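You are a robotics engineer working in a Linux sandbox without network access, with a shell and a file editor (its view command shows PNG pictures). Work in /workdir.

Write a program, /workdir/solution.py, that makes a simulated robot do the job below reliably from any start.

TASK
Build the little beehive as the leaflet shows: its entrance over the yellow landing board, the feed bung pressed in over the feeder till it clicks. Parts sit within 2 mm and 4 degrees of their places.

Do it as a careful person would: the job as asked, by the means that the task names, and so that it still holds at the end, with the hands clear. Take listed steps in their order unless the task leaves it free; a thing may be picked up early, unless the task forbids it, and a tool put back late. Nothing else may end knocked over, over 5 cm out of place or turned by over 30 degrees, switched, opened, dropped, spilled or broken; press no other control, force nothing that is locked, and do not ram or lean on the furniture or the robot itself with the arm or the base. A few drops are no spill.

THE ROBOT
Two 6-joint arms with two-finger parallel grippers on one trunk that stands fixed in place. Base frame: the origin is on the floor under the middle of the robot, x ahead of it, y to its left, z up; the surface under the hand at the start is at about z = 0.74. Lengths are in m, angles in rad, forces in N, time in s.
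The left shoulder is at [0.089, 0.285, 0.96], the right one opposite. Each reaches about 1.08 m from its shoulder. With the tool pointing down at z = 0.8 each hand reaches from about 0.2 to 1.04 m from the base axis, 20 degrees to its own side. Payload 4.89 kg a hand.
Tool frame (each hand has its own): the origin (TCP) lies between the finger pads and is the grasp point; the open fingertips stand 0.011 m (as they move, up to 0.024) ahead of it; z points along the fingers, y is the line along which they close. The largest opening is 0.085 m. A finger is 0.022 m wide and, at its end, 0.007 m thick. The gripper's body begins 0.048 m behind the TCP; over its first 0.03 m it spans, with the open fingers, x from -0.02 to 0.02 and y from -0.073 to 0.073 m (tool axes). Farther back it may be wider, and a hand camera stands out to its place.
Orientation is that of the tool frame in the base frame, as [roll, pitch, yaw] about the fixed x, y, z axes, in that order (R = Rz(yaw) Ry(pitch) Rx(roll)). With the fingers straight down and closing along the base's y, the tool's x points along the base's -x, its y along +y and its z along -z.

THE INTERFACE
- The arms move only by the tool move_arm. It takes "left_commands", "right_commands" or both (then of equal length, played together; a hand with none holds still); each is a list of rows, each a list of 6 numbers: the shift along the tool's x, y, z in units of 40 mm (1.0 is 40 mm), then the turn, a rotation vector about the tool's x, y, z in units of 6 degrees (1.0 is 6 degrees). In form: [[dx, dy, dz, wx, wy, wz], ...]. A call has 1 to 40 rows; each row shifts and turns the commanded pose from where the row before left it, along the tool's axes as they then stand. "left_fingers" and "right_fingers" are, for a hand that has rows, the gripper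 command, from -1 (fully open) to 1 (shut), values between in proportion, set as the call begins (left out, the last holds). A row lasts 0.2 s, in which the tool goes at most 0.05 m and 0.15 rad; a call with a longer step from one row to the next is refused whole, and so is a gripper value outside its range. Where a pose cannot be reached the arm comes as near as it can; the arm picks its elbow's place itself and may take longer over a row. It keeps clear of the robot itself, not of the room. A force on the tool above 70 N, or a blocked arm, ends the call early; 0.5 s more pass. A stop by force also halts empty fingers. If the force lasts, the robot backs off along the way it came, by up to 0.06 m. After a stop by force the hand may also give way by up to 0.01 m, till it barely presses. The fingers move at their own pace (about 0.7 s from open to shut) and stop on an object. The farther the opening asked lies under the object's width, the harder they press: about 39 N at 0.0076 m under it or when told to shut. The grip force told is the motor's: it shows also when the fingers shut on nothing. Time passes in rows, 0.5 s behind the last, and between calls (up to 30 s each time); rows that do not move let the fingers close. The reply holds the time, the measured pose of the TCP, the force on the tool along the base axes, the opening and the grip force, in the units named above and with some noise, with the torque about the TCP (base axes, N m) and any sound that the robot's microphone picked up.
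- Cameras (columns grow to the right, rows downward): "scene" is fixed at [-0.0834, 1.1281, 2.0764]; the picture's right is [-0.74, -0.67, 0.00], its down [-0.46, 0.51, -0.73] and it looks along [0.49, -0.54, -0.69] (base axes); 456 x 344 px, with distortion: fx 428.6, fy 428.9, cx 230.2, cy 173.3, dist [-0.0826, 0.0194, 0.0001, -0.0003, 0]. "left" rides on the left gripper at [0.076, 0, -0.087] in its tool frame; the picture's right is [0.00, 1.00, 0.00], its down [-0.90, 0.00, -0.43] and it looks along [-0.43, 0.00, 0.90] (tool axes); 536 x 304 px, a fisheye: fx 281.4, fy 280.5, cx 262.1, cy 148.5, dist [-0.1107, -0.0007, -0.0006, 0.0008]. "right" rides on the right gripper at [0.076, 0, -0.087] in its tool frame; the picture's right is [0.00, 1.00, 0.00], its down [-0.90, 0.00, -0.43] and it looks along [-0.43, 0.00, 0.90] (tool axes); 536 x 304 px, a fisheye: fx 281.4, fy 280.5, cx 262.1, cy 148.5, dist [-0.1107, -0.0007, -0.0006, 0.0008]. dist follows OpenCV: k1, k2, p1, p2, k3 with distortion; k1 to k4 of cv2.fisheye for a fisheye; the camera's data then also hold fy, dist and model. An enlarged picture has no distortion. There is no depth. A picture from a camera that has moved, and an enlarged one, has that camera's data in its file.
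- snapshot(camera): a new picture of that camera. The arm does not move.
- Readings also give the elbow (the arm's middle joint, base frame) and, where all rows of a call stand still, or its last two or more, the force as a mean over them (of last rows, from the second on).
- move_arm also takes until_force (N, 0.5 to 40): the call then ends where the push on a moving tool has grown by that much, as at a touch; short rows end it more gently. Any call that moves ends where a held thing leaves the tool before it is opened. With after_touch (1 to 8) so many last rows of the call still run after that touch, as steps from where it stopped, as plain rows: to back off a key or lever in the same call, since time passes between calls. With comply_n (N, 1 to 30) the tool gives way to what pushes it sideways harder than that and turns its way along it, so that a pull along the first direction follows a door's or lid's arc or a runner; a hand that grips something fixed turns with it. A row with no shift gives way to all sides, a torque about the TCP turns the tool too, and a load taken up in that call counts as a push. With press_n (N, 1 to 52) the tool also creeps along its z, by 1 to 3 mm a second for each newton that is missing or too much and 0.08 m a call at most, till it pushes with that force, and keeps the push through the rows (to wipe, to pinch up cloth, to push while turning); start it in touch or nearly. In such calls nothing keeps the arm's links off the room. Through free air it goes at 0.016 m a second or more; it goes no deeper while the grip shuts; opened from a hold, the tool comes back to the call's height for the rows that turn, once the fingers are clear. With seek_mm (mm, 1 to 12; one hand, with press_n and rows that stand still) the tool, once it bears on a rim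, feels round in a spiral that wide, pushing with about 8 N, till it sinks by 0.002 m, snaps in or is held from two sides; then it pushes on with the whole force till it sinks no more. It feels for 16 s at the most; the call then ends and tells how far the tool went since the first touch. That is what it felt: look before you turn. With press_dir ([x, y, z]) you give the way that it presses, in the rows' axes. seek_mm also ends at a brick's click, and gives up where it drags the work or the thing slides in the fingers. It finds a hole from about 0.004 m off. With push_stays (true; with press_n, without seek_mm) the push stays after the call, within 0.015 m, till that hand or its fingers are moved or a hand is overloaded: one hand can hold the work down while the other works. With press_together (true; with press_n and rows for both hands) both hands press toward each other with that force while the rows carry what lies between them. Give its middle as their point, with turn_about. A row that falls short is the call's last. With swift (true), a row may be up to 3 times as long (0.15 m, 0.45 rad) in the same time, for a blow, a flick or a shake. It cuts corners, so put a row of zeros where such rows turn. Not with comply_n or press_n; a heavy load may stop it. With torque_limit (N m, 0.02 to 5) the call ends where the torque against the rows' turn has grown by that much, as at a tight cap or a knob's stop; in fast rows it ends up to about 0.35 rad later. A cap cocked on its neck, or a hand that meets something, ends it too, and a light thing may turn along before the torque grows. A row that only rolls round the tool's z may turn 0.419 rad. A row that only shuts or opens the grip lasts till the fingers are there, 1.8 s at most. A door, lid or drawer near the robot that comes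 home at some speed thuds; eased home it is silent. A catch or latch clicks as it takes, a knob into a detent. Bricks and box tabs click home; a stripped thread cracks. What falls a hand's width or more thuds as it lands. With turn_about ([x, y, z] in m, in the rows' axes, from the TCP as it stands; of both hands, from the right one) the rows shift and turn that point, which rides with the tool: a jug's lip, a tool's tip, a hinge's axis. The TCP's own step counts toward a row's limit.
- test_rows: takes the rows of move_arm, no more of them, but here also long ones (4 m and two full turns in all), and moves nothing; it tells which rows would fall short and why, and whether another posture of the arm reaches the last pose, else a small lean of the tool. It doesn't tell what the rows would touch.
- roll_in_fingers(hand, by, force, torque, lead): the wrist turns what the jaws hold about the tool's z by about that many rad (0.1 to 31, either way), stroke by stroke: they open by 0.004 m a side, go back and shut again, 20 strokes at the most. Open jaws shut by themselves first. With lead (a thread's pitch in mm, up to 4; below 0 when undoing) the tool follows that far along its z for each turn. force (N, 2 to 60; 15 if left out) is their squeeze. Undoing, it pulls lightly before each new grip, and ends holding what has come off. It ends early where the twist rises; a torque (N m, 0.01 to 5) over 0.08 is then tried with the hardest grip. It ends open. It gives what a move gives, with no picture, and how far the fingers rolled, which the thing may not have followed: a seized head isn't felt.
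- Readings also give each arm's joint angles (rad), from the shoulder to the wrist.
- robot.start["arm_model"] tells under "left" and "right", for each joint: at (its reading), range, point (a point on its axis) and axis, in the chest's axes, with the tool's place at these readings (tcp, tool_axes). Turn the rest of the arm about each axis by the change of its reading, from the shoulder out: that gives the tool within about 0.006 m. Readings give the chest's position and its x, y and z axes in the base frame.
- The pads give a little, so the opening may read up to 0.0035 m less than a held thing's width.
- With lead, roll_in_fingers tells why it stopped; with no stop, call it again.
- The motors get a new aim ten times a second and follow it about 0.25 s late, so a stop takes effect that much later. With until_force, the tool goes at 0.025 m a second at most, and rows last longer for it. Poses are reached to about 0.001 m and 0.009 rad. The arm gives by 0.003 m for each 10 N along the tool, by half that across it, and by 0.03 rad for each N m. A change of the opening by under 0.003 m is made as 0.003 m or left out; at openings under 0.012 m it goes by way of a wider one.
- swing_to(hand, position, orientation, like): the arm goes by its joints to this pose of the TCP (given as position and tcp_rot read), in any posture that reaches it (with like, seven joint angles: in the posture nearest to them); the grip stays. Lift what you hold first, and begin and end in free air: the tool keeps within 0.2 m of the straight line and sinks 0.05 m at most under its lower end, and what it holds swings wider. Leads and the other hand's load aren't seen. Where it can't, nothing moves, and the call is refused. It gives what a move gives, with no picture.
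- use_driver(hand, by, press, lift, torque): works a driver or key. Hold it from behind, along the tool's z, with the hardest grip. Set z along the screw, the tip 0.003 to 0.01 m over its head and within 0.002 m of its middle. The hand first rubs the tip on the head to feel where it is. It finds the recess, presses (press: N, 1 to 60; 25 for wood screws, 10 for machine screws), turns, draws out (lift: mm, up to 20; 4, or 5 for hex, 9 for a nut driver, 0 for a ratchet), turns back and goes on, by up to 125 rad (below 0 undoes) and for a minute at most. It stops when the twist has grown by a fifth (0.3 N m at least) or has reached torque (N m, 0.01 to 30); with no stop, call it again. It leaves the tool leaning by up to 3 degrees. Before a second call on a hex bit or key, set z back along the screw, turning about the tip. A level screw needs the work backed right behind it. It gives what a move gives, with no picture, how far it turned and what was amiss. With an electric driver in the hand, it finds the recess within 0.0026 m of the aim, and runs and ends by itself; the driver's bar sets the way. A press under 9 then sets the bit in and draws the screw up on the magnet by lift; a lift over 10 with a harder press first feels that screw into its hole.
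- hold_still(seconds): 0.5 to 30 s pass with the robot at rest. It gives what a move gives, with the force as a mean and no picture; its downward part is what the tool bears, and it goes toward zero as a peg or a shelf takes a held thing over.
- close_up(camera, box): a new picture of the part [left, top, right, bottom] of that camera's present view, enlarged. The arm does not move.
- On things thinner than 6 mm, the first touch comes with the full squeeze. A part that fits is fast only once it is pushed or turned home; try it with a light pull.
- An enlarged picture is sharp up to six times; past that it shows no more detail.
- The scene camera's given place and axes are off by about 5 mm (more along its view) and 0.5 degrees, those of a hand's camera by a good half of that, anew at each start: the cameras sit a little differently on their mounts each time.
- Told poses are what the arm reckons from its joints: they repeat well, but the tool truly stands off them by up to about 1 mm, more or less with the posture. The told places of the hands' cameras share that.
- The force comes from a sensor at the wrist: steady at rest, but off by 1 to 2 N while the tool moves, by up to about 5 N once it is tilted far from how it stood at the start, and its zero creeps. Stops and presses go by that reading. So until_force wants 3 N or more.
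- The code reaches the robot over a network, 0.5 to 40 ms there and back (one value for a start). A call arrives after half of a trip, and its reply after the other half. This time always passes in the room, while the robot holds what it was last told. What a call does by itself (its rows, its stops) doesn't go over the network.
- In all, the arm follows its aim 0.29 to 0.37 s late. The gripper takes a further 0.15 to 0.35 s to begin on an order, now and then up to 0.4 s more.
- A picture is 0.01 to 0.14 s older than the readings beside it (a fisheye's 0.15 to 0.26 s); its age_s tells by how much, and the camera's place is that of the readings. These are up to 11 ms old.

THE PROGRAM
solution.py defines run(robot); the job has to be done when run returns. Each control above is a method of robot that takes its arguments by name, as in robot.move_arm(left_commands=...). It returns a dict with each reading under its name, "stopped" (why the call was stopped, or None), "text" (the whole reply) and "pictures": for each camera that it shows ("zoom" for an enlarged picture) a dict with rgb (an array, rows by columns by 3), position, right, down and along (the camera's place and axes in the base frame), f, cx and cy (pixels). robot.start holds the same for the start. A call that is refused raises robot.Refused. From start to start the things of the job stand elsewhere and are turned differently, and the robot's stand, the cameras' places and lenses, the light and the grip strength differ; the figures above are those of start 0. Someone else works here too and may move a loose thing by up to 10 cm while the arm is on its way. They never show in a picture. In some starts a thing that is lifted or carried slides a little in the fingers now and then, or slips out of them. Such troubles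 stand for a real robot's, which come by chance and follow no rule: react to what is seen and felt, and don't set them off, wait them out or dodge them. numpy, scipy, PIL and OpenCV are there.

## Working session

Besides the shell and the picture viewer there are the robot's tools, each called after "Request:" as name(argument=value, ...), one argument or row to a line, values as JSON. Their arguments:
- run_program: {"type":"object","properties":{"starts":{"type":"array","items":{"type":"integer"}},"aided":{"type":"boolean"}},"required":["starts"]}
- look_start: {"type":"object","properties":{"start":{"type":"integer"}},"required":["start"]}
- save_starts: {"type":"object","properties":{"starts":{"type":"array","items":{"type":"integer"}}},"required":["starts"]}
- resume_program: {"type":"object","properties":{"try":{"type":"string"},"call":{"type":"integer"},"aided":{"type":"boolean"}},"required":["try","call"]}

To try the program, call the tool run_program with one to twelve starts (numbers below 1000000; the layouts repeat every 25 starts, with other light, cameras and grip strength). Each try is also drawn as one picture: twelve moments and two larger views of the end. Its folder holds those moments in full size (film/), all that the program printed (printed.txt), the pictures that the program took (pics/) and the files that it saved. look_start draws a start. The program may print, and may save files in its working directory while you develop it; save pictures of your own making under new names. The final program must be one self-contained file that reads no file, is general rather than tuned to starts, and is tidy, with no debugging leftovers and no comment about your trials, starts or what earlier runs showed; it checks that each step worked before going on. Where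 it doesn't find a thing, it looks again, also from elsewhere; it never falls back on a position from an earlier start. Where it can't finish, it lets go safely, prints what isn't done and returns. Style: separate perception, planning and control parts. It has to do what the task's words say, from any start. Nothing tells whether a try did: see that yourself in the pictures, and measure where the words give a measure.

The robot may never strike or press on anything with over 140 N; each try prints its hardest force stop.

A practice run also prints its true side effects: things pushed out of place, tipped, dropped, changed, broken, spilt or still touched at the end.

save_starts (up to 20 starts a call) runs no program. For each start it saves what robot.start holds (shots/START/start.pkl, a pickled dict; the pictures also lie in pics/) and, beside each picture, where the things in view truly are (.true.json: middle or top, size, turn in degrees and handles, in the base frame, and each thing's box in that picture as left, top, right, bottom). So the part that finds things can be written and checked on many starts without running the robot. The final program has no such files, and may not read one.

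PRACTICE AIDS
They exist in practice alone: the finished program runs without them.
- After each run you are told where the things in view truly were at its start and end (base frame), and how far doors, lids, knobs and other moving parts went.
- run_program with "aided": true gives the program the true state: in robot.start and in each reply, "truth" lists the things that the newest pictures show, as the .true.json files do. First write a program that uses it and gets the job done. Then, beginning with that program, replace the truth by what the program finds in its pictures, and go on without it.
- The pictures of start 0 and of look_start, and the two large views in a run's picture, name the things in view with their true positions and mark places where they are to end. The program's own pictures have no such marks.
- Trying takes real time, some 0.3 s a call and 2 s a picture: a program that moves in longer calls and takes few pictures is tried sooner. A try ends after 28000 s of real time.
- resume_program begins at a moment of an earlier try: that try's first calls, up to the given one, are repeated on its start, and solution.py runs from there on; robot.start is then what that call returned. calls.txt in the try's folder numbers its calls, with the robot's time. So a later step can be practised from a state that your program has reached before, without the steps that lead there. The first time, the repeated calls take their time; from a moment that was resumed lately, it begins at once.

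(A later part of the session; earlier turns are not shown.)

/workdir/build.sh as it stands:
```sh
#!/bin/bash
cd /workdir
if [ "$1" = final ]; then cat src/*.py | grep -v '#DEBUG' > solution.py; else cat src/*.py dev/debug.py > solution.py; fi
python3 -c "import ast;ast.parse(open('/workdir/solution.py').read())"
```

```bash
cd /workdir; cat src/32_scene.py
```

```text
# ======================================================================================
# Perception: where everything is
# ======================================================================================

WORK_AREA = np.array([0.54, -0.68]), np.array([1.2, 0.68])
BACK_AREA = np.array([0.9, -0.5]), np.array([1.18, 0.5])
TABLE_RIM, WALL_BEYOND_TABLE = 0.035, 0.1
GOOD_MATCH, FAIR_MATCH, POOR_MATCH = 0.22, 0.135, 0.1


class Thing:
    """A part or an obstacle. A part is `loose` until it is `built` into the hive. A `lost` thing has to be
    looked for; `misses` counts how often that was so, and `trail` is where it was last known to be."""

    def __init__(self, kind, place=None):
        self.kind, self.shape, self.pose = kind, copy.copy(kind.shape), place
        self.built, self.lost = False, place is None
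        self.misses, self.trail = 0, None

    def lose(self):
        self.lost, self.misses = True, self.misses + 1
        self.trail = self.pose if self.trail is None else self.trail

    @property
    def least_match(self):
        """The match that confirms it where it is expected. A thing that keeps getting lost just shows badly."""
        return max(FAIR_MATCH - 0.02 * self.misses, 0.08)

    @property
    def loose(self):
        return bool(self.kind.grips) and not self.built


def match(shape, place, views):
    """How well the pictures show the shape at this pose; GOOD_MATCH or more where they do."""
    return edge_quality(shape, place, views) * np.sqrt(colour_match(shape, place, views))


def fit_resting(kind, shape, start, views, leeway=STANDING):
    """Fits a part that rests on the table or on something. One that doesn't stand upright may also lean."""
    spin = 0.001 if kind.turns == ROUND else 1
    if leans(start):
        hinge = unit(np.cross(UP, start[:3, 2]))
        axes = np.c_[hinge, np.cross(UP, hinge), UP]
        return fit_pose(shape, start, views, leeway_of((7, 7, 5), (12, 5 * spin, 8)), axes=axes)
    return fit_pose(shape, start, views, leeway * [1, 1, 1, 1, 1, spin], start[:3, 3])


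def fit_askew(kind, shape, start, views):
    """Fits a part of which it isn't known what it rests on."""
    spin = 0.01 if kind.turns == ROUND else 5
    return fit_pose(shape, start, views, leeway_of((5, 5, 6), (7, 7, spin)), axes=start[:3, :3])


def plainest(shape, places, views):
    """The match and the pose of the first of the places, unless a later one shows clearly better."""
    best = (-np.inf, None)
    for place in places:
        quality = match(shape, place, views)
        if quality > 1.07 * best[0] + 0.025:
            best = (quality, place)
    return best


def refit(kind, shape, start, views):
    """Fits a resting part near where it was or else a little way off. Returns the match and the pose."""
    places = [fit_resting(kind, shape, start, views, leeway) for leeway in (STANDING_NEAR, STANDING)]
    return plainest(shape, places, views)


def half_turned(shape, place):
    """The pose turned half way round about the upright through the shape's middle, or its origin if it stands."""
    pivot = apply(place, shape.centre) if leans(place) else place[:3, 3]
    return nudged(place, np.array([0, 0, 0, 0, 0, np.pi]), pivot)


def fits_near(kind, shape, guess, views):
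    """Matches and poses of a resting part fitted near the guess, also turned half way round if that matters."""
    starts = [guess, half_turned(shape, guess)] if kind.turns == 1 else [guess]
    places = [fit_resting(kind, shape, start, views) for start in starts if views]
    return [(match(shape, place, views), place) for place in places]


def fits_tipped(shape, upright, views):
    """Matches and poses of a board or a frame that has tipped about its foot, by any angle."""
    axes, fits = rot_z(np.arctan2(-upright[0, 1], upright[1, 1])), []
    heights = {0.011, max(0.011, height_over_table(shape, upright) - 0.011)}
    for lean, slid, height in itertools.product(np.arange(-108, 109, 12) * DEG, (-0.012, 0.012), heights):
        start = pose(upright[:3, 3] + slid * axes[:, 0], axes @ rot_y(lean))
        start = shifted(start, (height - height_over_table(shape, start)) * UP)
        place = fit_pose(shape, start, views, leeway_of((14, 8, 13), (2, 7, 4)), axes=axes)
        fits.append((match(shape, place, views), place))
    return fits


def stands_in(rack, shape, place):
    return (tilt_of(place) < 10 * DEG and gap(RACK, rack.pose, shape, place) < MM
            and height_over_table(shape, place) < 12 * MM)


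def clearest(views, shape, place, count=3):
    """The views that show most of the shape, and from the most nearly above."""
    corners = apply(place, shape.corners)
    ranked = sorted(views, key=lambda view: view.slant(corners.mean(0)) - view.sees(corners, skip=shape).mean())
    return [view for view in ranked[:count] if view.sees(corners, skip=shape).any()]


def calibrate_cameras(views):
    """Learns how the hands' cameras sit and how they see the table, from pictures of the whole table."""
    for hand in HANDS:
        own = [view for view in views if view.hand == hand]
        locate_camera(own)
        own[0].source.table_tone = table_tone(own)
    overlay, standing = Overlay(views, *WORK_AREA), []
    for kind in (HIVE_BODY, HIVE_ROOF, CROWN_BOARD, HIVE_FLOOR, FRAME_RACK):
        shape = FULL_RACK if kind is FRAME_RACK else kind.shape
        guesses = overlay.candidates(shape, kind.rests[0], np.arange(0, 360 / kind.turns, 5) * DEG, 6)
        free = [guess for guess in guesses if all(gap(shape, guess, *other) > -0.01 for other in standing)]
        standing += [[shape, guess] for guess in free[:1]]
    aim_cameras(standing, views)


class Scene:
    """The things on the table as last seen, the table's outline and the wall on the right."""

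    def __init__(self):
        self.things = []
        self.table = None
        self.wall_y = -np.inf

    def of(self, kind):
        return [thing for thing in self.things if thing.kind is kind]

    @property
    def known(self):
        return [thing for thing in self.things if thing.built or not thing.lost]

    def veil(self, views):
        """Tells the views what may hide something in them."""
        for view in views:
            view.hidden = view.hidden[:1] + [(thing.shape, thing.pose) for thing in self.known]
        return views

    @property
    def missing(self):
        return [thing for thing in self.things if thing.lost and thing.kind.grips]

    def is_free(self, shape, place, overlap=4 * MM):
        return all(gap(shape, place, other.shape, other.pose, 0) > -overlap
                   for other in self.known if other.shape is not shape)

    def fallen(self, shape, place):
        """Where the shape lands if it drops straight down."""
        while height_over_table(shape, place) > MM and self.is_free(shape, shifted(place, -MM * UP), 0.8 * MM):
            place = shifted(place, -MM * UP)
        return place

    def guesses(self, kind, shape, overlay, rest, count):
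        """Up to `count` free poses at which the overlay shows something like the shape, lying like `rest`."""
        turns = 1 if leans(rest) else kind.turns
        yaws = np.arange(0, 1 if turns == ROUND else 360 / turns, 5) * DEG
        found = (place for place in overlay.candidates(shape, rest, yaws, 15 * count)
                 if self.is_free(shape, place) and self.within_table(apply(place, shape.centre)) > -TABLE_RIM)
        return itertools.islice(found, count)

    def search(self, kind, shape, overlay, rests, count=4):
        """How well the overlay's views show the shape at the best pose, and that pose.
        For each way to rest, up to `count` likely places are tried."""
        best = (0.0, None)
        for rest in rests:
            for guess in self.guesses(kind, shape, overlay, rest, count):
                best = max([best] + fits_near(kind, shape, guess, clearest(overlay.views, shape, guess)), key=first)
                if best[0] > 1.5 * GOOD_MATCH:
                    break
        return best

    def find_fallen(self, thing, views):
        """Searches close pictures for a thing that may have landed on anything near its trail."""
        kind, shape = thing.kind, thing.shape
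        middle, straight_down = apply(thing.trail, shape.centre)[:2], self.fallen(shape, thing.trail)
        starts = [shifted(thing.trail, [x, y, 0]) for x, y in itertools.product((-0.02, 0, 0.02), repeat=2)]
        heights = {0} | {round(height_over_table(shape, self.fallen(shape, start)) / (2 * MM)) * 2 * MM
                         for start in starts if self.is_free(shape, start)}
        overlay = Overlay(self.veil(views), middle - 0.12, middle + 0.12, masked=False)
        guesses = [straight_down]
        for height, rest in itertools.product(heights, kind.rests + kind.tumbles):
            guesses += self.guesses(kind, shape, overlay, lying(shape, rest[:3, :3], height), 2)
        fits = [fit for guess in guesses for fit in fits_near(kind, shape, guess, views)]
        if kind.tips and max(fits, key=first)[0] < 1.5 * GOOD_MATCH:
            fits += fits_tipped(shape, straight_down, views)
        fits.sort(key=first, reverse=True)
        places = [place for _, place in fits if self.is_free(shape, place, 8 * MM)][:3]
        askew = [fit_askew(kind, shape, place, views) for place in places]
        quality, place = plainest(shape, places[:1] + askew, views)
        dbg(f'  fallen {kind.name} heights', np.round(sorted(heights), 3), np.round(sorted(q for q, _ in fits)[-6:], 2)) #DEBUG
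        if place is not None: dbg_fit(f'fallen h{height_over_table(shape, place) / MM:.0f} tilt {tilt_of(place) / DEG:.0f}', thing, place, views, quality) #DEBUG
        if quality > thing.least_match + 0.08:
            thing.pose, thing.lost = place, False

    def update(self, thing, views, reach=0.0):
        """Fits a resting thing anew, and looks for it up to `reach` from there. Tells whether it was found."""
        quality, place = refit(thing.kind, thing.shape, thing.pose, self.veil(views))
        if reach and quality < 1.5 * GOOD_MATCH:
            middle = apply(thing.pose, thing.shape.centre)[:2]
            overlay = Overlay(views, middle - reach, middle + reach)
            other, elsewhere = self.search(thing.kind, thing.shape, overlay, thing.kind.rests[:1])
            if other > 1.15 * quality:
                quality, place = other, min(thing.kind.alike(elsewhere), key=lambda p: turn_between(p, thing.pose))
        dbg_fit('update', thing, place, views, quality) #DEBUG
        if quality > thing.least_match:
            self.shift(thing, place)
        return quality > thing.least_match

    def shift(self, thing, place):
        """Takes the thing's new pose over, also for what is built together with it."""
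        change = place @ inverse(thing.pose)
        for other in self.things:
            if other is thing or (other.built and thing.built):
                other.pose = change @ other.pose

    def take_stock(self, views):
        """Finds the things in pictures of the whole table. Tells whether that worked."""
        self.things, self.table = [], None
        calibrate_cameras(self.veil(views))
        overlay = Overlay(views, *WORK_AREA)
        self.things = [Thing(kind) for kind in (HIVE_BODY, HIVE_ROOF, CROWN_BOARD, HIVE_FLOOR)]
        for thing in self.things:
            self.locate(thing, overlay, count=2)
        self.veil(views)
        quality, rack = self.search(FRAME_RACK, FULL_RACK, overlay, FRAME_RACK.rests)
        if quality < FAIR_MATCH:
            self.things = []
            return False
        self.things.append(Thing(FRAME_RACK, rack))
        self.things += [Thing(kind, rack @ pose([x * MM, 0, RACK_BED * MM])) for kind, x in RACK_SLOTS]
        self.table = self._table_outline(overlay)
        for kind in (FONDANT_FEEDER, MESH_SCREEN, FEED_BUNG, CELL_PLUG, ENTRANCE_SLIDE, BUNG_BLOCK):
            self.things.append(Thing(kind))
            self.locate(self.things[-1], overlay, count=3 if kind is ENTRANCE_SLIDE else 6)
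        feet = Overlay(views, *BACK_AREA, 0.23).candidates(LEAFLET_FOOT, np.eye(4), np.arange(-20, 21, 2) * DEG, 6)
        self.things += [Thing(LEAFLET_STAND, foot) for foot in feet if self.is_free(LEAFLET, foot)][:1]
        self.table = self._table_outline(overlay)
        self.wall_y = self.table[:, 0, 1].min() - WALL_BEYOND_TABLE
        return True

    def locate(self, thing, overlay, better_than=FAIR_MATCH, count=4):
        """Searches the overlay for a thing that stands by itself or, once it has been missed, lies anyhow."""
        self.veil(overlay.views)
        rests = thing.kind.rests + (thing.kind.tumbles if thing.misses else [])
        quality, place = self.search(thing.kind, thing.shape, overlay, rests, count)
        dbg(f'  locate {thing.kind.name} q{quality:.2f} (needs {better_than:.2f})', None if place is None else place[:3, 3].round(3)) #DEBUG
        if quality > better_than:
            thing.pose, thing.lost, thing.built = place, False, False

    def revise(self, views):
        """Checks the things against new pictures of the whole table, and searches for those that have moved."""
        overlay = Overlay(self.veil(views), *WORK_AREA)
        floor, rack = self.of(HIVE_FLOOR)[0], self.of(FRAME_RACK)[0]
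        if floor.built:
            self._revise_group(floor, [thing for thing in self.things if thing.built], overlay)
        self._revise_group(rack, [thing for thing in self.known if stands_in(rack, thing.shape, thing.pose)], overlay)
        for thing in sorted(self.things, key=lambda thing: thing.lost):
            if thing.kind in (LEAFLET_STAND, FRAME_RACK) or (thing.built and not thing.lost):
                continue
            quality = 0.0
            if thing in self.known:
                best_views = clearest(self.veil(views), thing.shape, thing.pose)
                quality, place = refit(thing.kind, thing.shape, thing.pose, best_views)
                thing.pose = place if quality > GOOD_MATCH and not thing.built else thing.pose
            if quality < GOOD_MATCH:
                self.locate(thing, overlay, GOOD_MATCH + quality / 2 if thing in self.known else FAIR_MATCH)
            thing.lost = thing not in self.known

    def _revise_group(self, base, members, overlay):
        """Finds things anew that move together with their base."""
        whole = joined([(thing.shape, (inverse(base.pose) @ thing.pose)[:3, 3] / MM) for thing in members])
        everything, self.things = self.things, [thing for thing in self.things if thing not in members]
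        quality, place = refit(base.kind, whole, base.pose, clearest(self.veil(overlay.views), whole, base.pose))
        if quality < GOOD_MATCH:
            other, elsewhere = self.search(base.kind, whole, overlay, [np.eye(4)])
            quality, place = (other, elsewhere) if other > 1.3 * quality else (quality, place)
        self.things, base.lost = everything, False
        dbg(f'  group {base.kind.name} q{quality:.2f} moved', ((place - base.pose)[:3, 3] / MM).round(1)) #DEBUG
        if quality > 0.8 * GOOD_MATCH:
            change = place @ inverse(base.pose)
            for thing in members:
                thing.pose = change @ thing.pose

    def _table_outline(self, overlay):
        """The convex outline of the things and of the bare top around them."""
        bare = cv2.GaussianBlur(overlay.colour(0, "table"), (0, 0), 1.5) > 115
        bare = cv2.morphologyEx(bare.astype(np.uint8), cv2.MORPH_OPEN, np.ones((7, 7)))
        corners = np.vstack([apply(thing.pose, thing.shape.corners)[:, :2] for thing in self.known])
        among = np.zeros_like(bare)
        cv2.fillConvexPoly(among, cv2.convexHull(np.ascontiguousarray(overlay.cells_of(corners)[:, ::-1])), 1)
        _, labels = cv2.connectedComponents(bare)
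        top = np.isin(labels, labels[(among & bare) > 0])
        return cv2.convexHull(np.vstack([corners, overlay.points_of(np.argwhere(top))]).astype(np.float32))

    def within_table(self, point):
        """How far the point is inside the table's outline, as far as that is known."""
        return np.inf if self.table is None else cv2.pointPolygonTest(self.table, (float(point[0]), float(point[1])), True)

    def on_table(self, shape, place, margin):
        return all(self.within_table(corner) > margin for corner in apply(place, shape.corners))
```

```bash
cd /workdir; cat src/51_skills.py; sed -n 60,70p src/31_search.py; sed -n 50,58p src/33_hold.py
```

```text
# ======================================================================================
# Control: looking, taking and putting
# ======================================================================================

HOVER = 10 * MM
SEARCH_OFFSETS = MM * np.array([(0, 0), (0, 0), (1.3, 0), (-1.3, 0), (0, 1.3), (0, -1.3),
                                (1.6, 1.6), (-1.6, -1.6), (1.6, -1.6), (-1.6, 1.6)])


def survey_stations(number):
    """Poses of both hands from which they see the whole table, some of them turned, as calibrating needs.
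    Each number gives somewhat different ones."""
    ahead, aside, lower = np.array([(0, 0, 0), (0.04, 0.05, 0.04), (-0.04, -0.04, 0.03)])[number % 3]
    spots = (0.65, 0, 0.44, -0.12), (0.65, 0, 0.14, -0.36), (0.85, 6, 0.14, -0.38), (0.85, 6, 0.44, -0.12)
    straight = [{hand: pose([x + ahead, y + aside, 1.08 - lower], rot_y(-tilt * DEG) @ TOOL_DOWN)
                 for hand, y in zip(HANDS, ys)} for x, tilt, *ys in spots]
    turned = [{hand: looking_at([0.76 + ahead, SIDE[hand] * 0.25 + aside, 0.8], 0.3, heading * DEG, 15 * DEG)
               for hand in HANDS} for heading in (85, -85)]
    return straight + turned


class Skills:
    """Single actions, each of which checks its own outcome and raises Mishap where that is wrong."""

    def __init__(self, arms, scene, planner):
        self.arms, self.scene, self.planner = arms, scene, planner
        self.holds = {}
        self.grips_used = []
        self.surveys = itertools.count()

    # ---- moving about

    def move(self, hand, *targets, **options):
        """Moves on straight lines and keeps track of what the hand holds."""
        stopped = self.arms.move(hand, *targets, **options)
        hold = self.holds.get(hand)
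        if hold:
            hold.thing.pose = self.arms.tool(hand) @ hold.in_hand
            if self.arms.opening(hand) < hold.opening - min(0.6 * hold.opening, 4 * MM):
                del self.holds[hand]
                self.arms.move(hand, shifted(self.arms.aim[hand], 0.03 * UP), width=hold.grip.opening)
                raise Mishap(f"the {hold.thing.kind.name} slipped out of the fingers", hold.thing)
        return stopped

    def travel(self, hand, tool, width=None):
        """Goes to the tool pose on a clear path."""
        hold = self.holds.get(hand)
        opening = max(self.arms.opening(hand), width or 0)
        router = Router(self.planner, hand, opening, hold and hold.thing, hold and hold.in_hand)
        way = router.route(self.arms.aim[hand], tool)
        if way is None:
            if not hold:
                back = 0.03 * (UP + inward(hand, self.arms.aim[hand][:3, 3]))
                self.move(hand, shifted(self.arms.aim[hand], back), step=0.005, until_force=6)
            raise Mishap(f"there is no clear path for the {hand} hand")
        stopped = self.move(hand, *way, step=0.025 if hold else 0.04, width=width)
        if stopped or distance(self.arms.tool(hand), tool) > 6 * MM:
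            raise Mishap(f"the {hand} hand fell short ({stopped})")

    def park(self, hand):
        if distance(self.arms.aim[hand], PARKED[hand]) > 0.01:
            self.travel(hand, PARKED[hand])

    def steered(self, hand, tool):
        """The pose to command so that the tool, which stands a little off its command, gets to this one."""
        return tool @ inverse(self.arms.tool(hand)) @ self.arms.aim[hand]

    # ---- looking

    def look(self, hand, points=None):
        return self.scene.veil([self.arms.picture(hand, points)])

    def survey(self):
        """Pictures of the whole table. Both hands have to be empty and high up."""
        views = []
        for station in survey_stations(next(self.surveys)):
            self.arms.move_both(station, WIDEST)
            views += [self.arms.picture(hand) for hand in HANDS]
        self.arms.move_both(PARKED)
        return views

    def look_over(self, hand, thing, tool, opening):
        """Measures a resting thing from the side and from behind the tool pose."""
        self.park(other_hand(hand))
        behind, views = self.planner.viewpoint(hand, thing, tool, opening), []
        for station in (self.planner.side_view(hand, thing, behind, opening), behind):
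            if station is not None:
                self.travel(hand, station, opening)
                views = self.look(hand) + views
        if not self.scene.update(thing, views, 0 if thing.built else 0.12):
            raise Mishap(f"the {thing.kind.name} is not where it was", thing)

    def look_for(self, thing):
        """Looks closely around where a lost thing last was."""
        hand, stations = self.planner.lookouts(thing)
        if hand:
            self.park(other_hand(hand))
            views = []
            for station in stations:
                self.travel(hand, station, WIDEST)
                views += self.look(hand)
            self.scene.find_fallen(thing, views)

    def sight_held(self, hand, points=None):
        """Measures how the held thing sits in the fingers now. Tells whether it was seen there."""
        views = self.look(hand, points)
        return self.holds[hand].measure(self.arms.tool(hand), views)

    def inspect(self, hand, thing):
        """Checks that a thing just built in still shows at its seat now that the fingers are off it."""
        views = self.look(hand)
        place = fit_resting(thing.kind, thing.shape, thing.pose, views, STANDING_NEAR)
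        quality = match(thing.shape, place, views)
        dbg_fit('inspect', thing, place, views, quality, self.scene.of(HIVE_FLOOR)[0].pose) #DEBUG
        if quality < POOR_MATCH:
            raise Mishap(f"the {thing.kind.name} doesn't show at its seat", thing)

    # ---- taking and letting go

    def take(self, thing, move):
        """Looks at the thing from close by and takes it."""
        hand, grip, expected = move.hand, move.grip, thing.pose
        self.grips_used.append((thing, hand, grip))
        self.look_over(hand, thing, thing.pose @ grip.tool, grip.opening)
        if distance(thing.pose, expected) > 15 * MM or turn_between(thing.pose, expected) > 12 * DEG:
            raise Mishap(f"the {thing.kind.name} has moved")
        if self.planner.access(hand, thing, thing.pose, grip, grip.opening, 0) == np.inf:
            raise Mishap(f"the {thing.kind.name} needs another grip")
        self.grasp(hand, thing, grip)
        views = self.look(hand, apply(thing.pose, thing.shape.corners * 1.2))
        if not self.holds[hand].gauge(self.arms.tool(hand), views):
            self.let_go(hand, grip.opening)
            raise Mishap(f"the {thing.kind.name} doesn't sit in the fingers as it should", thing)

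    def grasp(self, hand, thing, grip):
        tool = thing.pose @ grip.tool
        self.move(hand, backed(tool, 0.045))
        if self.move(hand, backed(tool, -5 * MM * grip.shallow), step=0.004, until_force=4 if grip.shallow else 6):
            short = (inverse(self.arms.tool(hand)) @ tool)[2, 3]
            self.move(hand, backed(self.arms.tool(hand), 0.5 * MM if short < 2.5 * MM else 0.06))
            if short >= 2.5 * MM:
                raise Mishap(f"the fingers met something on their way to the {thing.kind.name}")
        opening = self.arms.set_fingers(hand, 0)
        if not max(grip.width - 4.5 * MM, 1.5 * MM) < opening < grip.width + 2.5 * MM:
            self.let_go(hand, grip.opening)
            raise Mishap(f"the fingers missed the {thing.kind.name}")
        slack = inverse(self.arms.tool(hand)) @ tool
        left_by_pads = pose(slack[:3, 3] * [1, 0, 1], rot_y(rot_vector(slack[:3, :3])[1]))
        self.holds[hand] = Hold(thing, grip, left_by_pads @ inverse(grip.tool), opening, thing.pose)
        thing.trail = None

    def let_go(self, hand, width):
        self.holds.pop(hand, None)
        self.arms.set_fingers(hand, max(width, 13 * MM))
        self.move(hand, backed(self.arms.aim[hand], 0.03), step=0.01)
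        self.move(hand, backed(self.arms.aim[hand], 0.05))

    def lift(self, hand):
        hold = self.holds[hand]
        if self.move(hand, shifted(self.arms.aim[hand], LIFT_OFF * UP), step=0.004, until_force=15):
            self.lower(hand, hold.origin, 3)
            self.let_go(hand, hold.grip.opening)
            raise Mishap(f"the {hold.thing.kind.name} is stuck", hold.thing)

    def drag(self, hand, goal):
        hold = self.holds[hand]
        way = (goal - hold.thing.pose)[:3, 3] + 0.7 * MM * UP
        self.move(hand, shifted(self.arms.aim[hand], way), step=0.005, until_force=15)
        self.let_go(hand, hold.grip.opening)
        hold.thing.pose[2, 3] = goal[2, 3]

    def pass_over(self, giving, taking):
        """Hands the held thing over to the other hand."""
        giver, taker, hold = giving.hand, taking.hand, self.holds[giving.hand]
        thing = hold.thing
        self.grips_used.append((thing, taker, taking.grip))
        self.travel(giver, self.tool_for(giver, giving.goal))
        self.sight_held(giver, apply(thing.pose, thing.shape.corners * 1.3))
        self.travel(taker, backed(thing.pose @ taking.grip.tool, 0.07), taking.grip.opening)
        views = self.look(taker, apply(thing.pose, thing.shape.corners * 1.3))
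        views[0].hidden.append((hand_shape(hold.opening), self.arms.tool(giver)))
        place = fit_pose(thing.shape, thing.pose, views, IN_OTHER_HAND, axes=self.arms.tool(taker)[:3, :3])
        dbg_fit('taker', thing, place, views, match(thing.shape, place, views)) #DEBUG
        if match(thing.shape, place, views) > POOR_MATCH:
            thing.pose = place
        self.grasp(taker, thing, taking.grip)
        self.let_go(giver, giving.grip.opening + 8 * MM)
        self.park(giver)

    # ---- putting

    def tool_for(self, hand, place):
        return place @ inverse(self.holds[hand].in_hand)

    def lower(self, hand, goal, force, beyond=5 * MM, step=3 * MM):
        """Lowers the held thing straight down until it bears with that force, or is `beyond` the goal.
        Returns how far over the goal it is then, and whether it bears."""
        thing = self.holds[hand].thing

        def over():
            return (apply(thing.pose, thing.shape.centre) - apply(goal, thing.shape.centre))[2]

        lowest = shifted(self.arms.aim[hand], -(over() + beyond) * UP)
        bears = self.move(hand, lowest, step=step, until_force=force + 10 * thing.kind.mass)
        return over(), bool(bears)

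    def sink(self, hand, goal, depth, beyond, seated):
        """Lowers the held thing into an opening `depth` deep, most gently past the rim.
        Returns how far over the goal it stops."""
        if depth > 12 * MM:
            over, bears = self.lower(hand, goal, 3, 3 * MM - depth, MM)
            if bears:
                return over
        over, bears = self.lower(hand, goal, 5, beyond)
        if bears and seated < over < depth - 4 * MM:
            over, _ = self.lower(hand, goal, 11, beyond)
        return over

    def set_down(self, hand, goal):
        """Stands the held thing on the table and lets go."""
        hold = self.holds[hand]
        self.travel(hand, self.tool_for(hand, shifted(goal, LIFT_OFF * UP)))
        self.sight_held(hand)
        self.move(hand, self.steered(hand, self.tool_for(hand, shifted(goal, 0.8 * LIFT_OFF * UP))), step=0.01)
        self.lower(hand, goal, 3, 8 * MM)
        self.let_go(hand, hold.grip.opening)
        hold.thing.pose = goal

    def put_back(self, hand):
        """Makes the hand free: what it holds goes back to the rack or onto the table."""
        hold = self.holds[hand]
        self.park(other_hand(hand))
        if hold.thing.kind in (WAX_FRAME, DIVISION_BOARD) and self.put_in_rack(hand):
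            return
        move = self.planner.way_down(hand, hold.thing, hold.grip, hold.origin)
        if move is None:
            raise Mishap(f"there is no place to put the {hold.thing.kind.name} down")
        self.set_down(hand, move.goal)

    def put_in_rack(self, hand):
        """Stands the held thing where it stood in the rack. Tells whether it went in."""
        hold, rack = self.holds[hand], self.scene.of(FRAME_RACK)[0]
        if not stands_in(rack, hold.thing.shape, hold.origin):
            return False
        self.travel(hand, self.tool_for(hand, shifted(hold.origin, 0.03 * UP)))
        for aside in (0, 2, -2, 4, -4):
            self.sight_held(hand)
            goal = shifted(hold.origin, aside * MM * rack.pose[:3, 0])
            self.line_up(hand, goal, np.array([24, 19]) * MM)
            if self.lower(hand, goal, 5)[0] < 9 * MM:
                self.let_go(hand, hold.grip.opening)
                hold.thing.pose = goal
                return True
            self.move(hand, shifted(self.arms.aim[hand], 12 * MM * UP), step=0.005)
        return False

    def line_up(self, hand, place, heights):
        """Brings the held thing over the place, through these heights, so that its foot is exactly over it."""
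        self.move(hand, self.steered(hand, self.tool_for(hand, shifted(place, heights[0] * UP))), step=0.01)
        for height in heights[1:]:
            off = (shifted(place, height * UP) - self.holds[hand].thing.pose)[:3, 3]
            self.move(hand, shifted(self.arms.aim[hand], off), step=0.004)

    def sight_over_seat(self, hand, step, host, goal):
        """Measures the held thing and its host in one picture, so that the camera's errors cancel."""
        thing = self.holds[hand].thing
        around = [apply(place, thing.shape.corners * 1.2) for place in (thing.pose, goal)]
        views = self.look(hand, np.vstack(around + [apply(host.pose, host.shape.corners * 0.5)]))
        if not self.holds[hand].measure(self.arms.tool(hand), views):
            raise Mishap(f"the {thing.kind.name} doesn't sit in the fingers as it should")
        if not step.covers and not self.scene.update(host, views):
            raise Mishap(f"the {host.kind.name} is not where it was", host)

    def fit_in(self, move, step, host):
        """Brings the held thing over its seat in the host and lowers it in. Returns the seat's pose."""
        hand, depth = move.hand, step.depth * MM
        seat = inverse(host.pose) @ move.goal
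        hover = (depth + HOVER) * UP + host.pose[:3, :3] @ np.multiply(step.stand_off, MM)
        seated = depth / 2 if step.clicks else 1.5 * MM if move.drop else np.clip(depth / 10, 2 * MM, 4 * MM)
        self.travel(hand, self.tool_for(hand, shifted(move.goal, hover + 8 * MM * UP)))
        for offset in SEARCH_OFFSETS:
            self.move(hand, self.tool_for(hand, shifted(host.pose @ seat, hover)), step=0.01)
            self.sight_over_seat(hand, step, host, host.pose @ seat)
            goal = host.pose @ seat
            self.line_up(hand, shifted(goal, host.pose[:3, :2] @ offset), depth + np.array([7, 4.5, 2.5]) * MM)
            over = self.sink(hand, shifted(goal, move.drop * UP), depth - move.drop, 0 if move.drop else 9 * MM, seated)
            dbg(f'  lowered: over {over / MM:.1f} of {step.depth}, off {((inverse(goal) @ self.holds[hand].thing.pose)[:2, 3] / MM).round(1)} F {self.arms.force(hand)}') #DEBUG
            if -8 * MM < over < seated:
                return goal
            self.move(hand, shifted(self.arms.aim[hand], (depth - over - move.drop + 5 * MM) * UP), step=0.005)
            if over < 0:
                raise Mishap(f"the {step.kind.name} meets nothing at its seat", host)
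        raise Mishap(f"the {step.kind.name} doesn't go in", host)

    def press_home(self, hand, thing, force):
        """Presses on the middle of the thing with shut fingers. Returns how far it stands proud of its seat then."""
        tool = self.planner.press_pose(hand, apply(thing.pose, [0, 0, thing.shape.corners[-1, 2]]))
        if tool is None:
            raise Mishap(f"the {thing.kind.name} is out of reach")
        self.park(other_hand(hand))
        self.travel(hand, shifted(tool, 0.03 * UP), 0)
        self.move(hand, shifted(tool, -0.022 * UP), step=0.002, until_force=force)
        proud = (self.arms.tool(hand) - tool)[2, 3]
        dbg(f'  pressed to {proud / MM:.1f}', self.arms.clicks) #DEBUG
        self.move(hand, shifted(tool, 0.04 * UP))
        return proud


        in the picture, and how much the view counts there."""
        height = TABLE_Z + level * self.LEVEL
        points = np.dstack([self.coarse_grid, np.full(self.coarse_grid.shape[:2], height)])
        for view, mask, tensor in zip(self.views, self.masks, self.tensors):
            pixels = view.project(points).astype(np.float32)
            weight = (abs(view.eye[2] - height) / np.linalg.norm(points - view.eye, axis=2)).astype(np.float32) ** 6
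            left, top, width, depth = cv2.boundingRect(cv2.dilate(np.uint8(view.covers(pixels) & (weight > 0.002)), None))
            if width:
                pixels, weight = (cv2.resize(image[top:top + depth, left:left + width], None, fx=4, fy=4)
                                  for image in (pixels, weight))
                part = np.s_[4 * top:4 * (top + depth), 4 * left:4 * (left + width)]
        shape, expected = self.thing.shape, tool @ inverse(self.bias) @ self.in_hand
        firm = self._fit(tool, expected, views, FIRM_IN_HAND)
        free = self._fit(tool, self._fit(tool, expected, views, SLID_ANYHOW), views, LOOSE_IN_HAND)
        if self.gauged:
            slid = fit_pose(shape, shifted(expected, -7 * MM * UP), views, SLID_DOWN, self._pads(tool), level_axes(tool))
            quality, place = plainest(shape, [firm, slid], views)
            if match(shape, free, views) > 1.3 * quality + 0.05:
                quality, place = match(shape, free, views), free
            tag = 'held' + ''.join(' %.2f%s' % (match(shape, f, views), '*' * (f is place)) for f in (firm, slid, free)) #DEBUG
```

```bash
cd /workdir/dev; cat st2.py; ls ../runs | tail -30; free -m
```

```text
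from load import *
from st import errors
import resource,time
for a in sys.argv[1:]:
    run,n=a.split(':'); vs,sc=getsurvey(run,int(n),True); t0=time.time()
    import builtins; globals()['dbg']=lambda *a:None
    import load; Q=[]; load.dbg=lambda *a:Q.append(a[0].split(" q")[1][:4]) if "locate" in a[0] else None
    ok=sc.take_stock(vs)
    print(a,ok,round(time.time()-t0),'s',round(resource.getrusage(0).ru_maxrss/1e3),'MB',[t.kind.name for t in sc.things if t.lost],*errors(type('S',(),{'things':sc.known}),int(run.split('start')[1]))," ".join(Q),sep=", ",flush=True)
011_start19
011_start5
012_start0
013_start0
014_start0
015_start0
016_start26
016_start27
016_start28
016_start29
017_start26
017_start28
017_start29
017_start30
018_start31
018_start32
018_start33
018_start34
019_start35
020_start36
021_start37
021_start38
021_start39
021_start41
022_start40
022_start42
022_start43
022_start44
022_start45
022_start46
               total        used        free      shared  buff/cache   available
Mem:            3984         376        3332          13         504        3608
Swap:              0           0           0
```

```bash
cd /workdir; ./build.sh; cd dev; export OMP_NUM_THREADS=1; ls ../runs/02*/survey*.pkl ../runs/018*/survey*.pkl ../runs/019*/survey*.pkl ../runs/017*/survey*.pkl| sed 's/..\/runs\///' | tr '\n' ' '; (timeout 560 python3 st2.py 022_start40:1 021_start37:1 018_start33:1 022_start42:1 022_start43:1 018_start31:1 > /tmp/a1.txt 2>&1 &  timeout 560 python3 st2.py 022_start44:1 021_start38:1 021_start39:1 021_start41:1 018_start32:1 018_start34:1 > /tmp/a2.txt 2>&1; wait); cat /tmp/a1.txt /tmp/a2.txt
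```

```text
017_start26/survey1.pkl 017_start26/survey10.pkl 017_start26/survey11.pkl 017_start26/survey12.pkl 017_start26/survey2.pkl 017_start26/survey3.pkl 017_start26/survey4.pkl 017_start26/survey5.pkl 017_start26/survey6.pkl 017_start26/survey7.pkl 017_start26/survey8.pkl 017_start26/survey9.pkl 017_start28/survey1.pkl 017_start28/survey2.pkl 017_start29/survey1.pkl 017_start29/survey2.pkl 017_start29/survey3.pkl 017_start29/survey4.pkl 017_start29/survey5.pkl 017_start30/survey1.pkl 017_start30/survey2.pkl 018_start31/survey1.pkl 018_start32/survey1.pkl 018_start32/survey10.pkl 018_start32/survey11.pkl 018_start32/survey12.pkl 018_start32/survey13.pkl 018_start32/survey2.pkl 018_start32/survey3.pkl 018_start32/survey4.pkl 018_start32/survey5.pkl 018_start32/survey6.pkl 018_start32/survey7.pkl 018_start32/survey8.pkl 018_start32/survey9.pkl 018_start33/survey1.pkl 018_start33/survey10.pkl 018_start33/survey11.pkl 018_start33/survey12.pkl 018_start33/survey13.pkl 018_start33/survey2.pkl 018_start33/survey3.pkl 018_start33/survey4.pkl 018_start33/survey5.pkl 018_start33/survey6.pkl 018_start33/survey7.pkl 018_start33/survey8.pkl 018_start33/survey9.pkl 018_start34/survey1.pkl 019_start35/survey1.pkl 019_start35/survey10.pkl 019_start35/survey11.pkl 019_start35/survey2.pkl 019_start35/survey3.pkl 019_start35/survey4.pkl 019_start35/survey5.pkl 019_start35/survey6.pkl 019_start35/survey7.pkl 019_start35/survey8.pkl 019_start35/survey9.pkl 020_start36/survey1.pkl 020_start36/survey2.pkl 020_start36/survey3.pkl 020_start36/survey4.pkl 020_start36/survey5.pkl 020_start36/survey6.pkl 020_start36/survey7.pkl 021_start37/survey1.pkl 021_start37/survey2.pkl 021_start38/survey1.pkl 021_start39/survey1.pkl 021_start41/survey1.pkl 022_start40/survey1.pkl 022_start42/survey1.pkl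 022_start43/survey1.pkl 022_start44/survey1.pkl 022_start44/survey2.pkl 022_start45/survey1.pkl 022_start45/survey2.pkl 022_start46/survey1.pkl 022_start46/survey2.pkl 022_start46/survey3.pkl 022_start46/survey4.pkl 022_start46/survey5.pkl 022_start46/survey6.pkl 022_start40:1, True, 50, s, 234, MB, [], body 0.7/0.3, roof 0.6/0.2, crown 1.4/0.1, floor 1.3/0.6, rack 0.9/0.2, divis 1.0/0.2, wax f 1.5/0.2, wax f 1.1/0.2, wax f 1.5/0.2, feede 1.0/0.1, mesh  0.9/0.3, feed  0.6/0.0, cell  1.4/0.0, entra 4.5/2.6, bung  1.1/0.0, leafl@[ 1.04 -0.4 ], 0.34 0.52 0.52 0.36 0.29 0.52 0.39 0.30 0.31 0.50
021_start37:1, True, 49, s, 235, MB, [], body 0.7/0.1, roof 0.4/0.5, crown 0.2/0.4, floor 1.2/0.2, rack 1.2/0.1, divis 0.6/0.1, wax f 0.5/0.1, wax f 0.6/0.1, wax f 0.7/0.1, feede 1.1/0.3, mesh  0.4/0.4, feed  0.5/0.0, cell  0.3/0.0, entra 4.2/3.8, bung  0.3/0.0, leafl@[ 1.09 -0.27], 0.38 0.51 0.48 0.38 0.34 0.43 0.49 0.48 0.25 0.61
018_start33:1, True, 53, s, 242, MB, [], body 0.6/0.5, roof 1.0/0.3, crown 0.6/0.2, floor 0.6/0.7, rack 1.3/0.4, divis 1.2/0.4, wax f 1.0/0.4, wax f 1.2/0.4, wax f 1.1/0.4, feede 1.1/0.7, mesh  0.5/0.4, feed  0.8/0.0, cell  0.7/0.0, entra 3.6/2.7, bung  0.9/0.1, leafl@[ 1.04 -0.23], 0.37 0.50 0.50 0.36 0.39 0.40 0.39 0.26 0.24 0.47
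022_start42:1, True, 46, s, 242, MB, ['feed bung', 'cell plug'], body 1.5/0.4, roof 0.7/0.4, crown 0.4/0.2, floor 1.2/0.4, rack 1.7/0.4, divis 1.5/0.4, wax f 1.1/0.4, wax f 1.5/0.4, wax f 1.1/0.4, feede 1.3/0.1, mesh  1.0/0.4, entra 2.9/3.8, bung  13.9/36.6, leafl@[ 1.01 -0.37], 0.34 0.55 0.48 0.39 0.38 0.52 0.02 0.03 0.47 0.26
022_start43:1, True, 51, s, 242, MB, [], body 0.2/0.5, roof 0.7/0.4, crown 1.0/0.1, floor 1.0/0.0, rack 0.6/0.1, divis 0.5/0.1, wax f 0.5/0.1, wax f 0.7/0.1, wax f 0.6/0.1, feede 0.7/0.4, mesh  0.3/0.3, feed  0.5/0.0, cell  1.0/0.0, entra 26.0/37.2, bung  1.1/0.6, leafl@[ 1.08 -0.24], 0.40 0.50 0.45 0.36 0.28 0.36 0.33 0.40 0.22 0.42
018_start31:1, True, 45, s, 242, MB, [], body 0.5/0.2, roof 0.8/0.5, crown 0.8/0.5, floor 1.7/0.1, rack 0.7/0.1, divis 0.7/0.1, wax f 0.7/0.1, wax f 0.7/0.1, wax f 0.7/0.1, feede 0.8/0.0, mesh  0.6/0.3, feed  1.4/0.0, cell  0.5/0.0, entra 1.5/2.0, bung  0.9/0.2, leafl@[ 1.11 -0.32], 0.42 0.46 0.40 0.32 0.38 0.43 0.45 0.36 0.23 0.47
022_start44:1, True, 43, s, 234, MB, [], body 0.7/0.4, roof 0.9/0.1, crown 0.5/0.5, floor 0.5/0.1, rack 0.2/0.1, divis 0.1/0.1, wax f 0.2/0.1, wax f 0.2/0.1, wax f 0.2/0.1, feede 0.9/0.1, mesh  2.0/0.0, feed  1.0/0.0, cell  0.7/0.0, entra 1.1/2.6, bung  0.2/0.1, leafl@[ 1.1 -0.3], 0.37 0.46 0.50 0.38 0.36 0.43 0.36 0.31 0.47 0.43
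021_start38:1, True, 52, s, 236, MB, [], body 0.5/0.5, roof 0.8/0.1, crown 0.4/0.0, floor 0.6/0.2, rack 0.7/0.1, divis 0.2/0.1, wax f 0.4/0.1, wax f 0.6/0.1, wax f 0.5/0.1, feede 0.6/0.5, mesh  0.5/0.0, feed  0.5/0.0, cell  0.5/0.0, entra 3.0/2.5, bung  0.7/0.6, leafl@[ 1.04 -0.21], 0.37 0.50 0.45 0.40 0.30 0.41 0.40 0.32 0.33 0.42
021_start39:1, True, 53, s, 243, MB, [], body 1.7/0.1, roof 0.5/0.0, crown 0.7/0.1, floor 0.8/0.1, rack 0.8/0.6, divis 1.1/0.6, wax f 0.6/0.6, wax f 0.4/0.6, wax f 0.5/0.6, feede 0.6/0.0, mesh  1.0/0.1, feed  0.3/0.0, cell  1.1/0.0, entra 2.5/4.4, bung  0.5/0.0, leafl@[ 1.11 -0.17], 0.37 0.52 0.46 0.40 0.32 0.41 0.55 0.34 0.26 0.54
021_start41:1, True, 51, s, 243, MB, [], body 0.2/0.2, roof 0.4/0.4, crown 0.1/0.2, floor 0.5/0.1, rack 0.1/0.1, divis 0.6/0.1, wax f 0.7/0.1, wax f 0.4/0.1, wax f 0.4/0.1, feede 0.7/0.3, mesh  0.1/0.5, feed  0.3/0.0, cell  0.3/0.0, entra 1.1/1.2, bung  0.3/0.2, leafl@[ 1.05 -0.35], 0.34 0.59 0.51 0.43 0.39 0.42 0.61 0.27 0.21 0.50
018_start32:1, True, 47, s, 246, MB, [], body 0.7/0.3, roof 1.1/0.0, crown 0.9/0.1, floor 0.8/0.1, rack 0.3/0.5, divis 1.1/0.5, wax f 0.4/0.5, wax f 0.3/0.5, wax f 0.2/0.5, feede 0.2/0.5, mesh  0.4/0.1, feed  0.8/0.0, cell  1.1/0.0, entra 2.7/2.9, bung  0.9/0.2, leafl@[ 1.04 -0.21], 0.42 0.47 0.48 0.41 0.38 0.46 0.31 0.34 0.33 0.48
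018_start34:1, True, 46, s, 247, MB, [], body 0.7/0.4, roof 0.2/0.4, crown 0.8/0.5, floor 0.5/0.1, rack 0.4/0.1, divis 0.1/0.1, wax f 0.4/0.1, wax f 0.5/0.1, wax f 0.1/0.1, feede 0.4/0.5, mesh  0.7/0.6, feed  0.6/0.0, cell  0.4/0.0, entra 2.4/3.7, bung  0.6/0.2, leafl@[ 1.07 -0.28], 0.44 0.60 0.50 0.40 0.39 0.39 0.44 0.38 0.30 0.55
```

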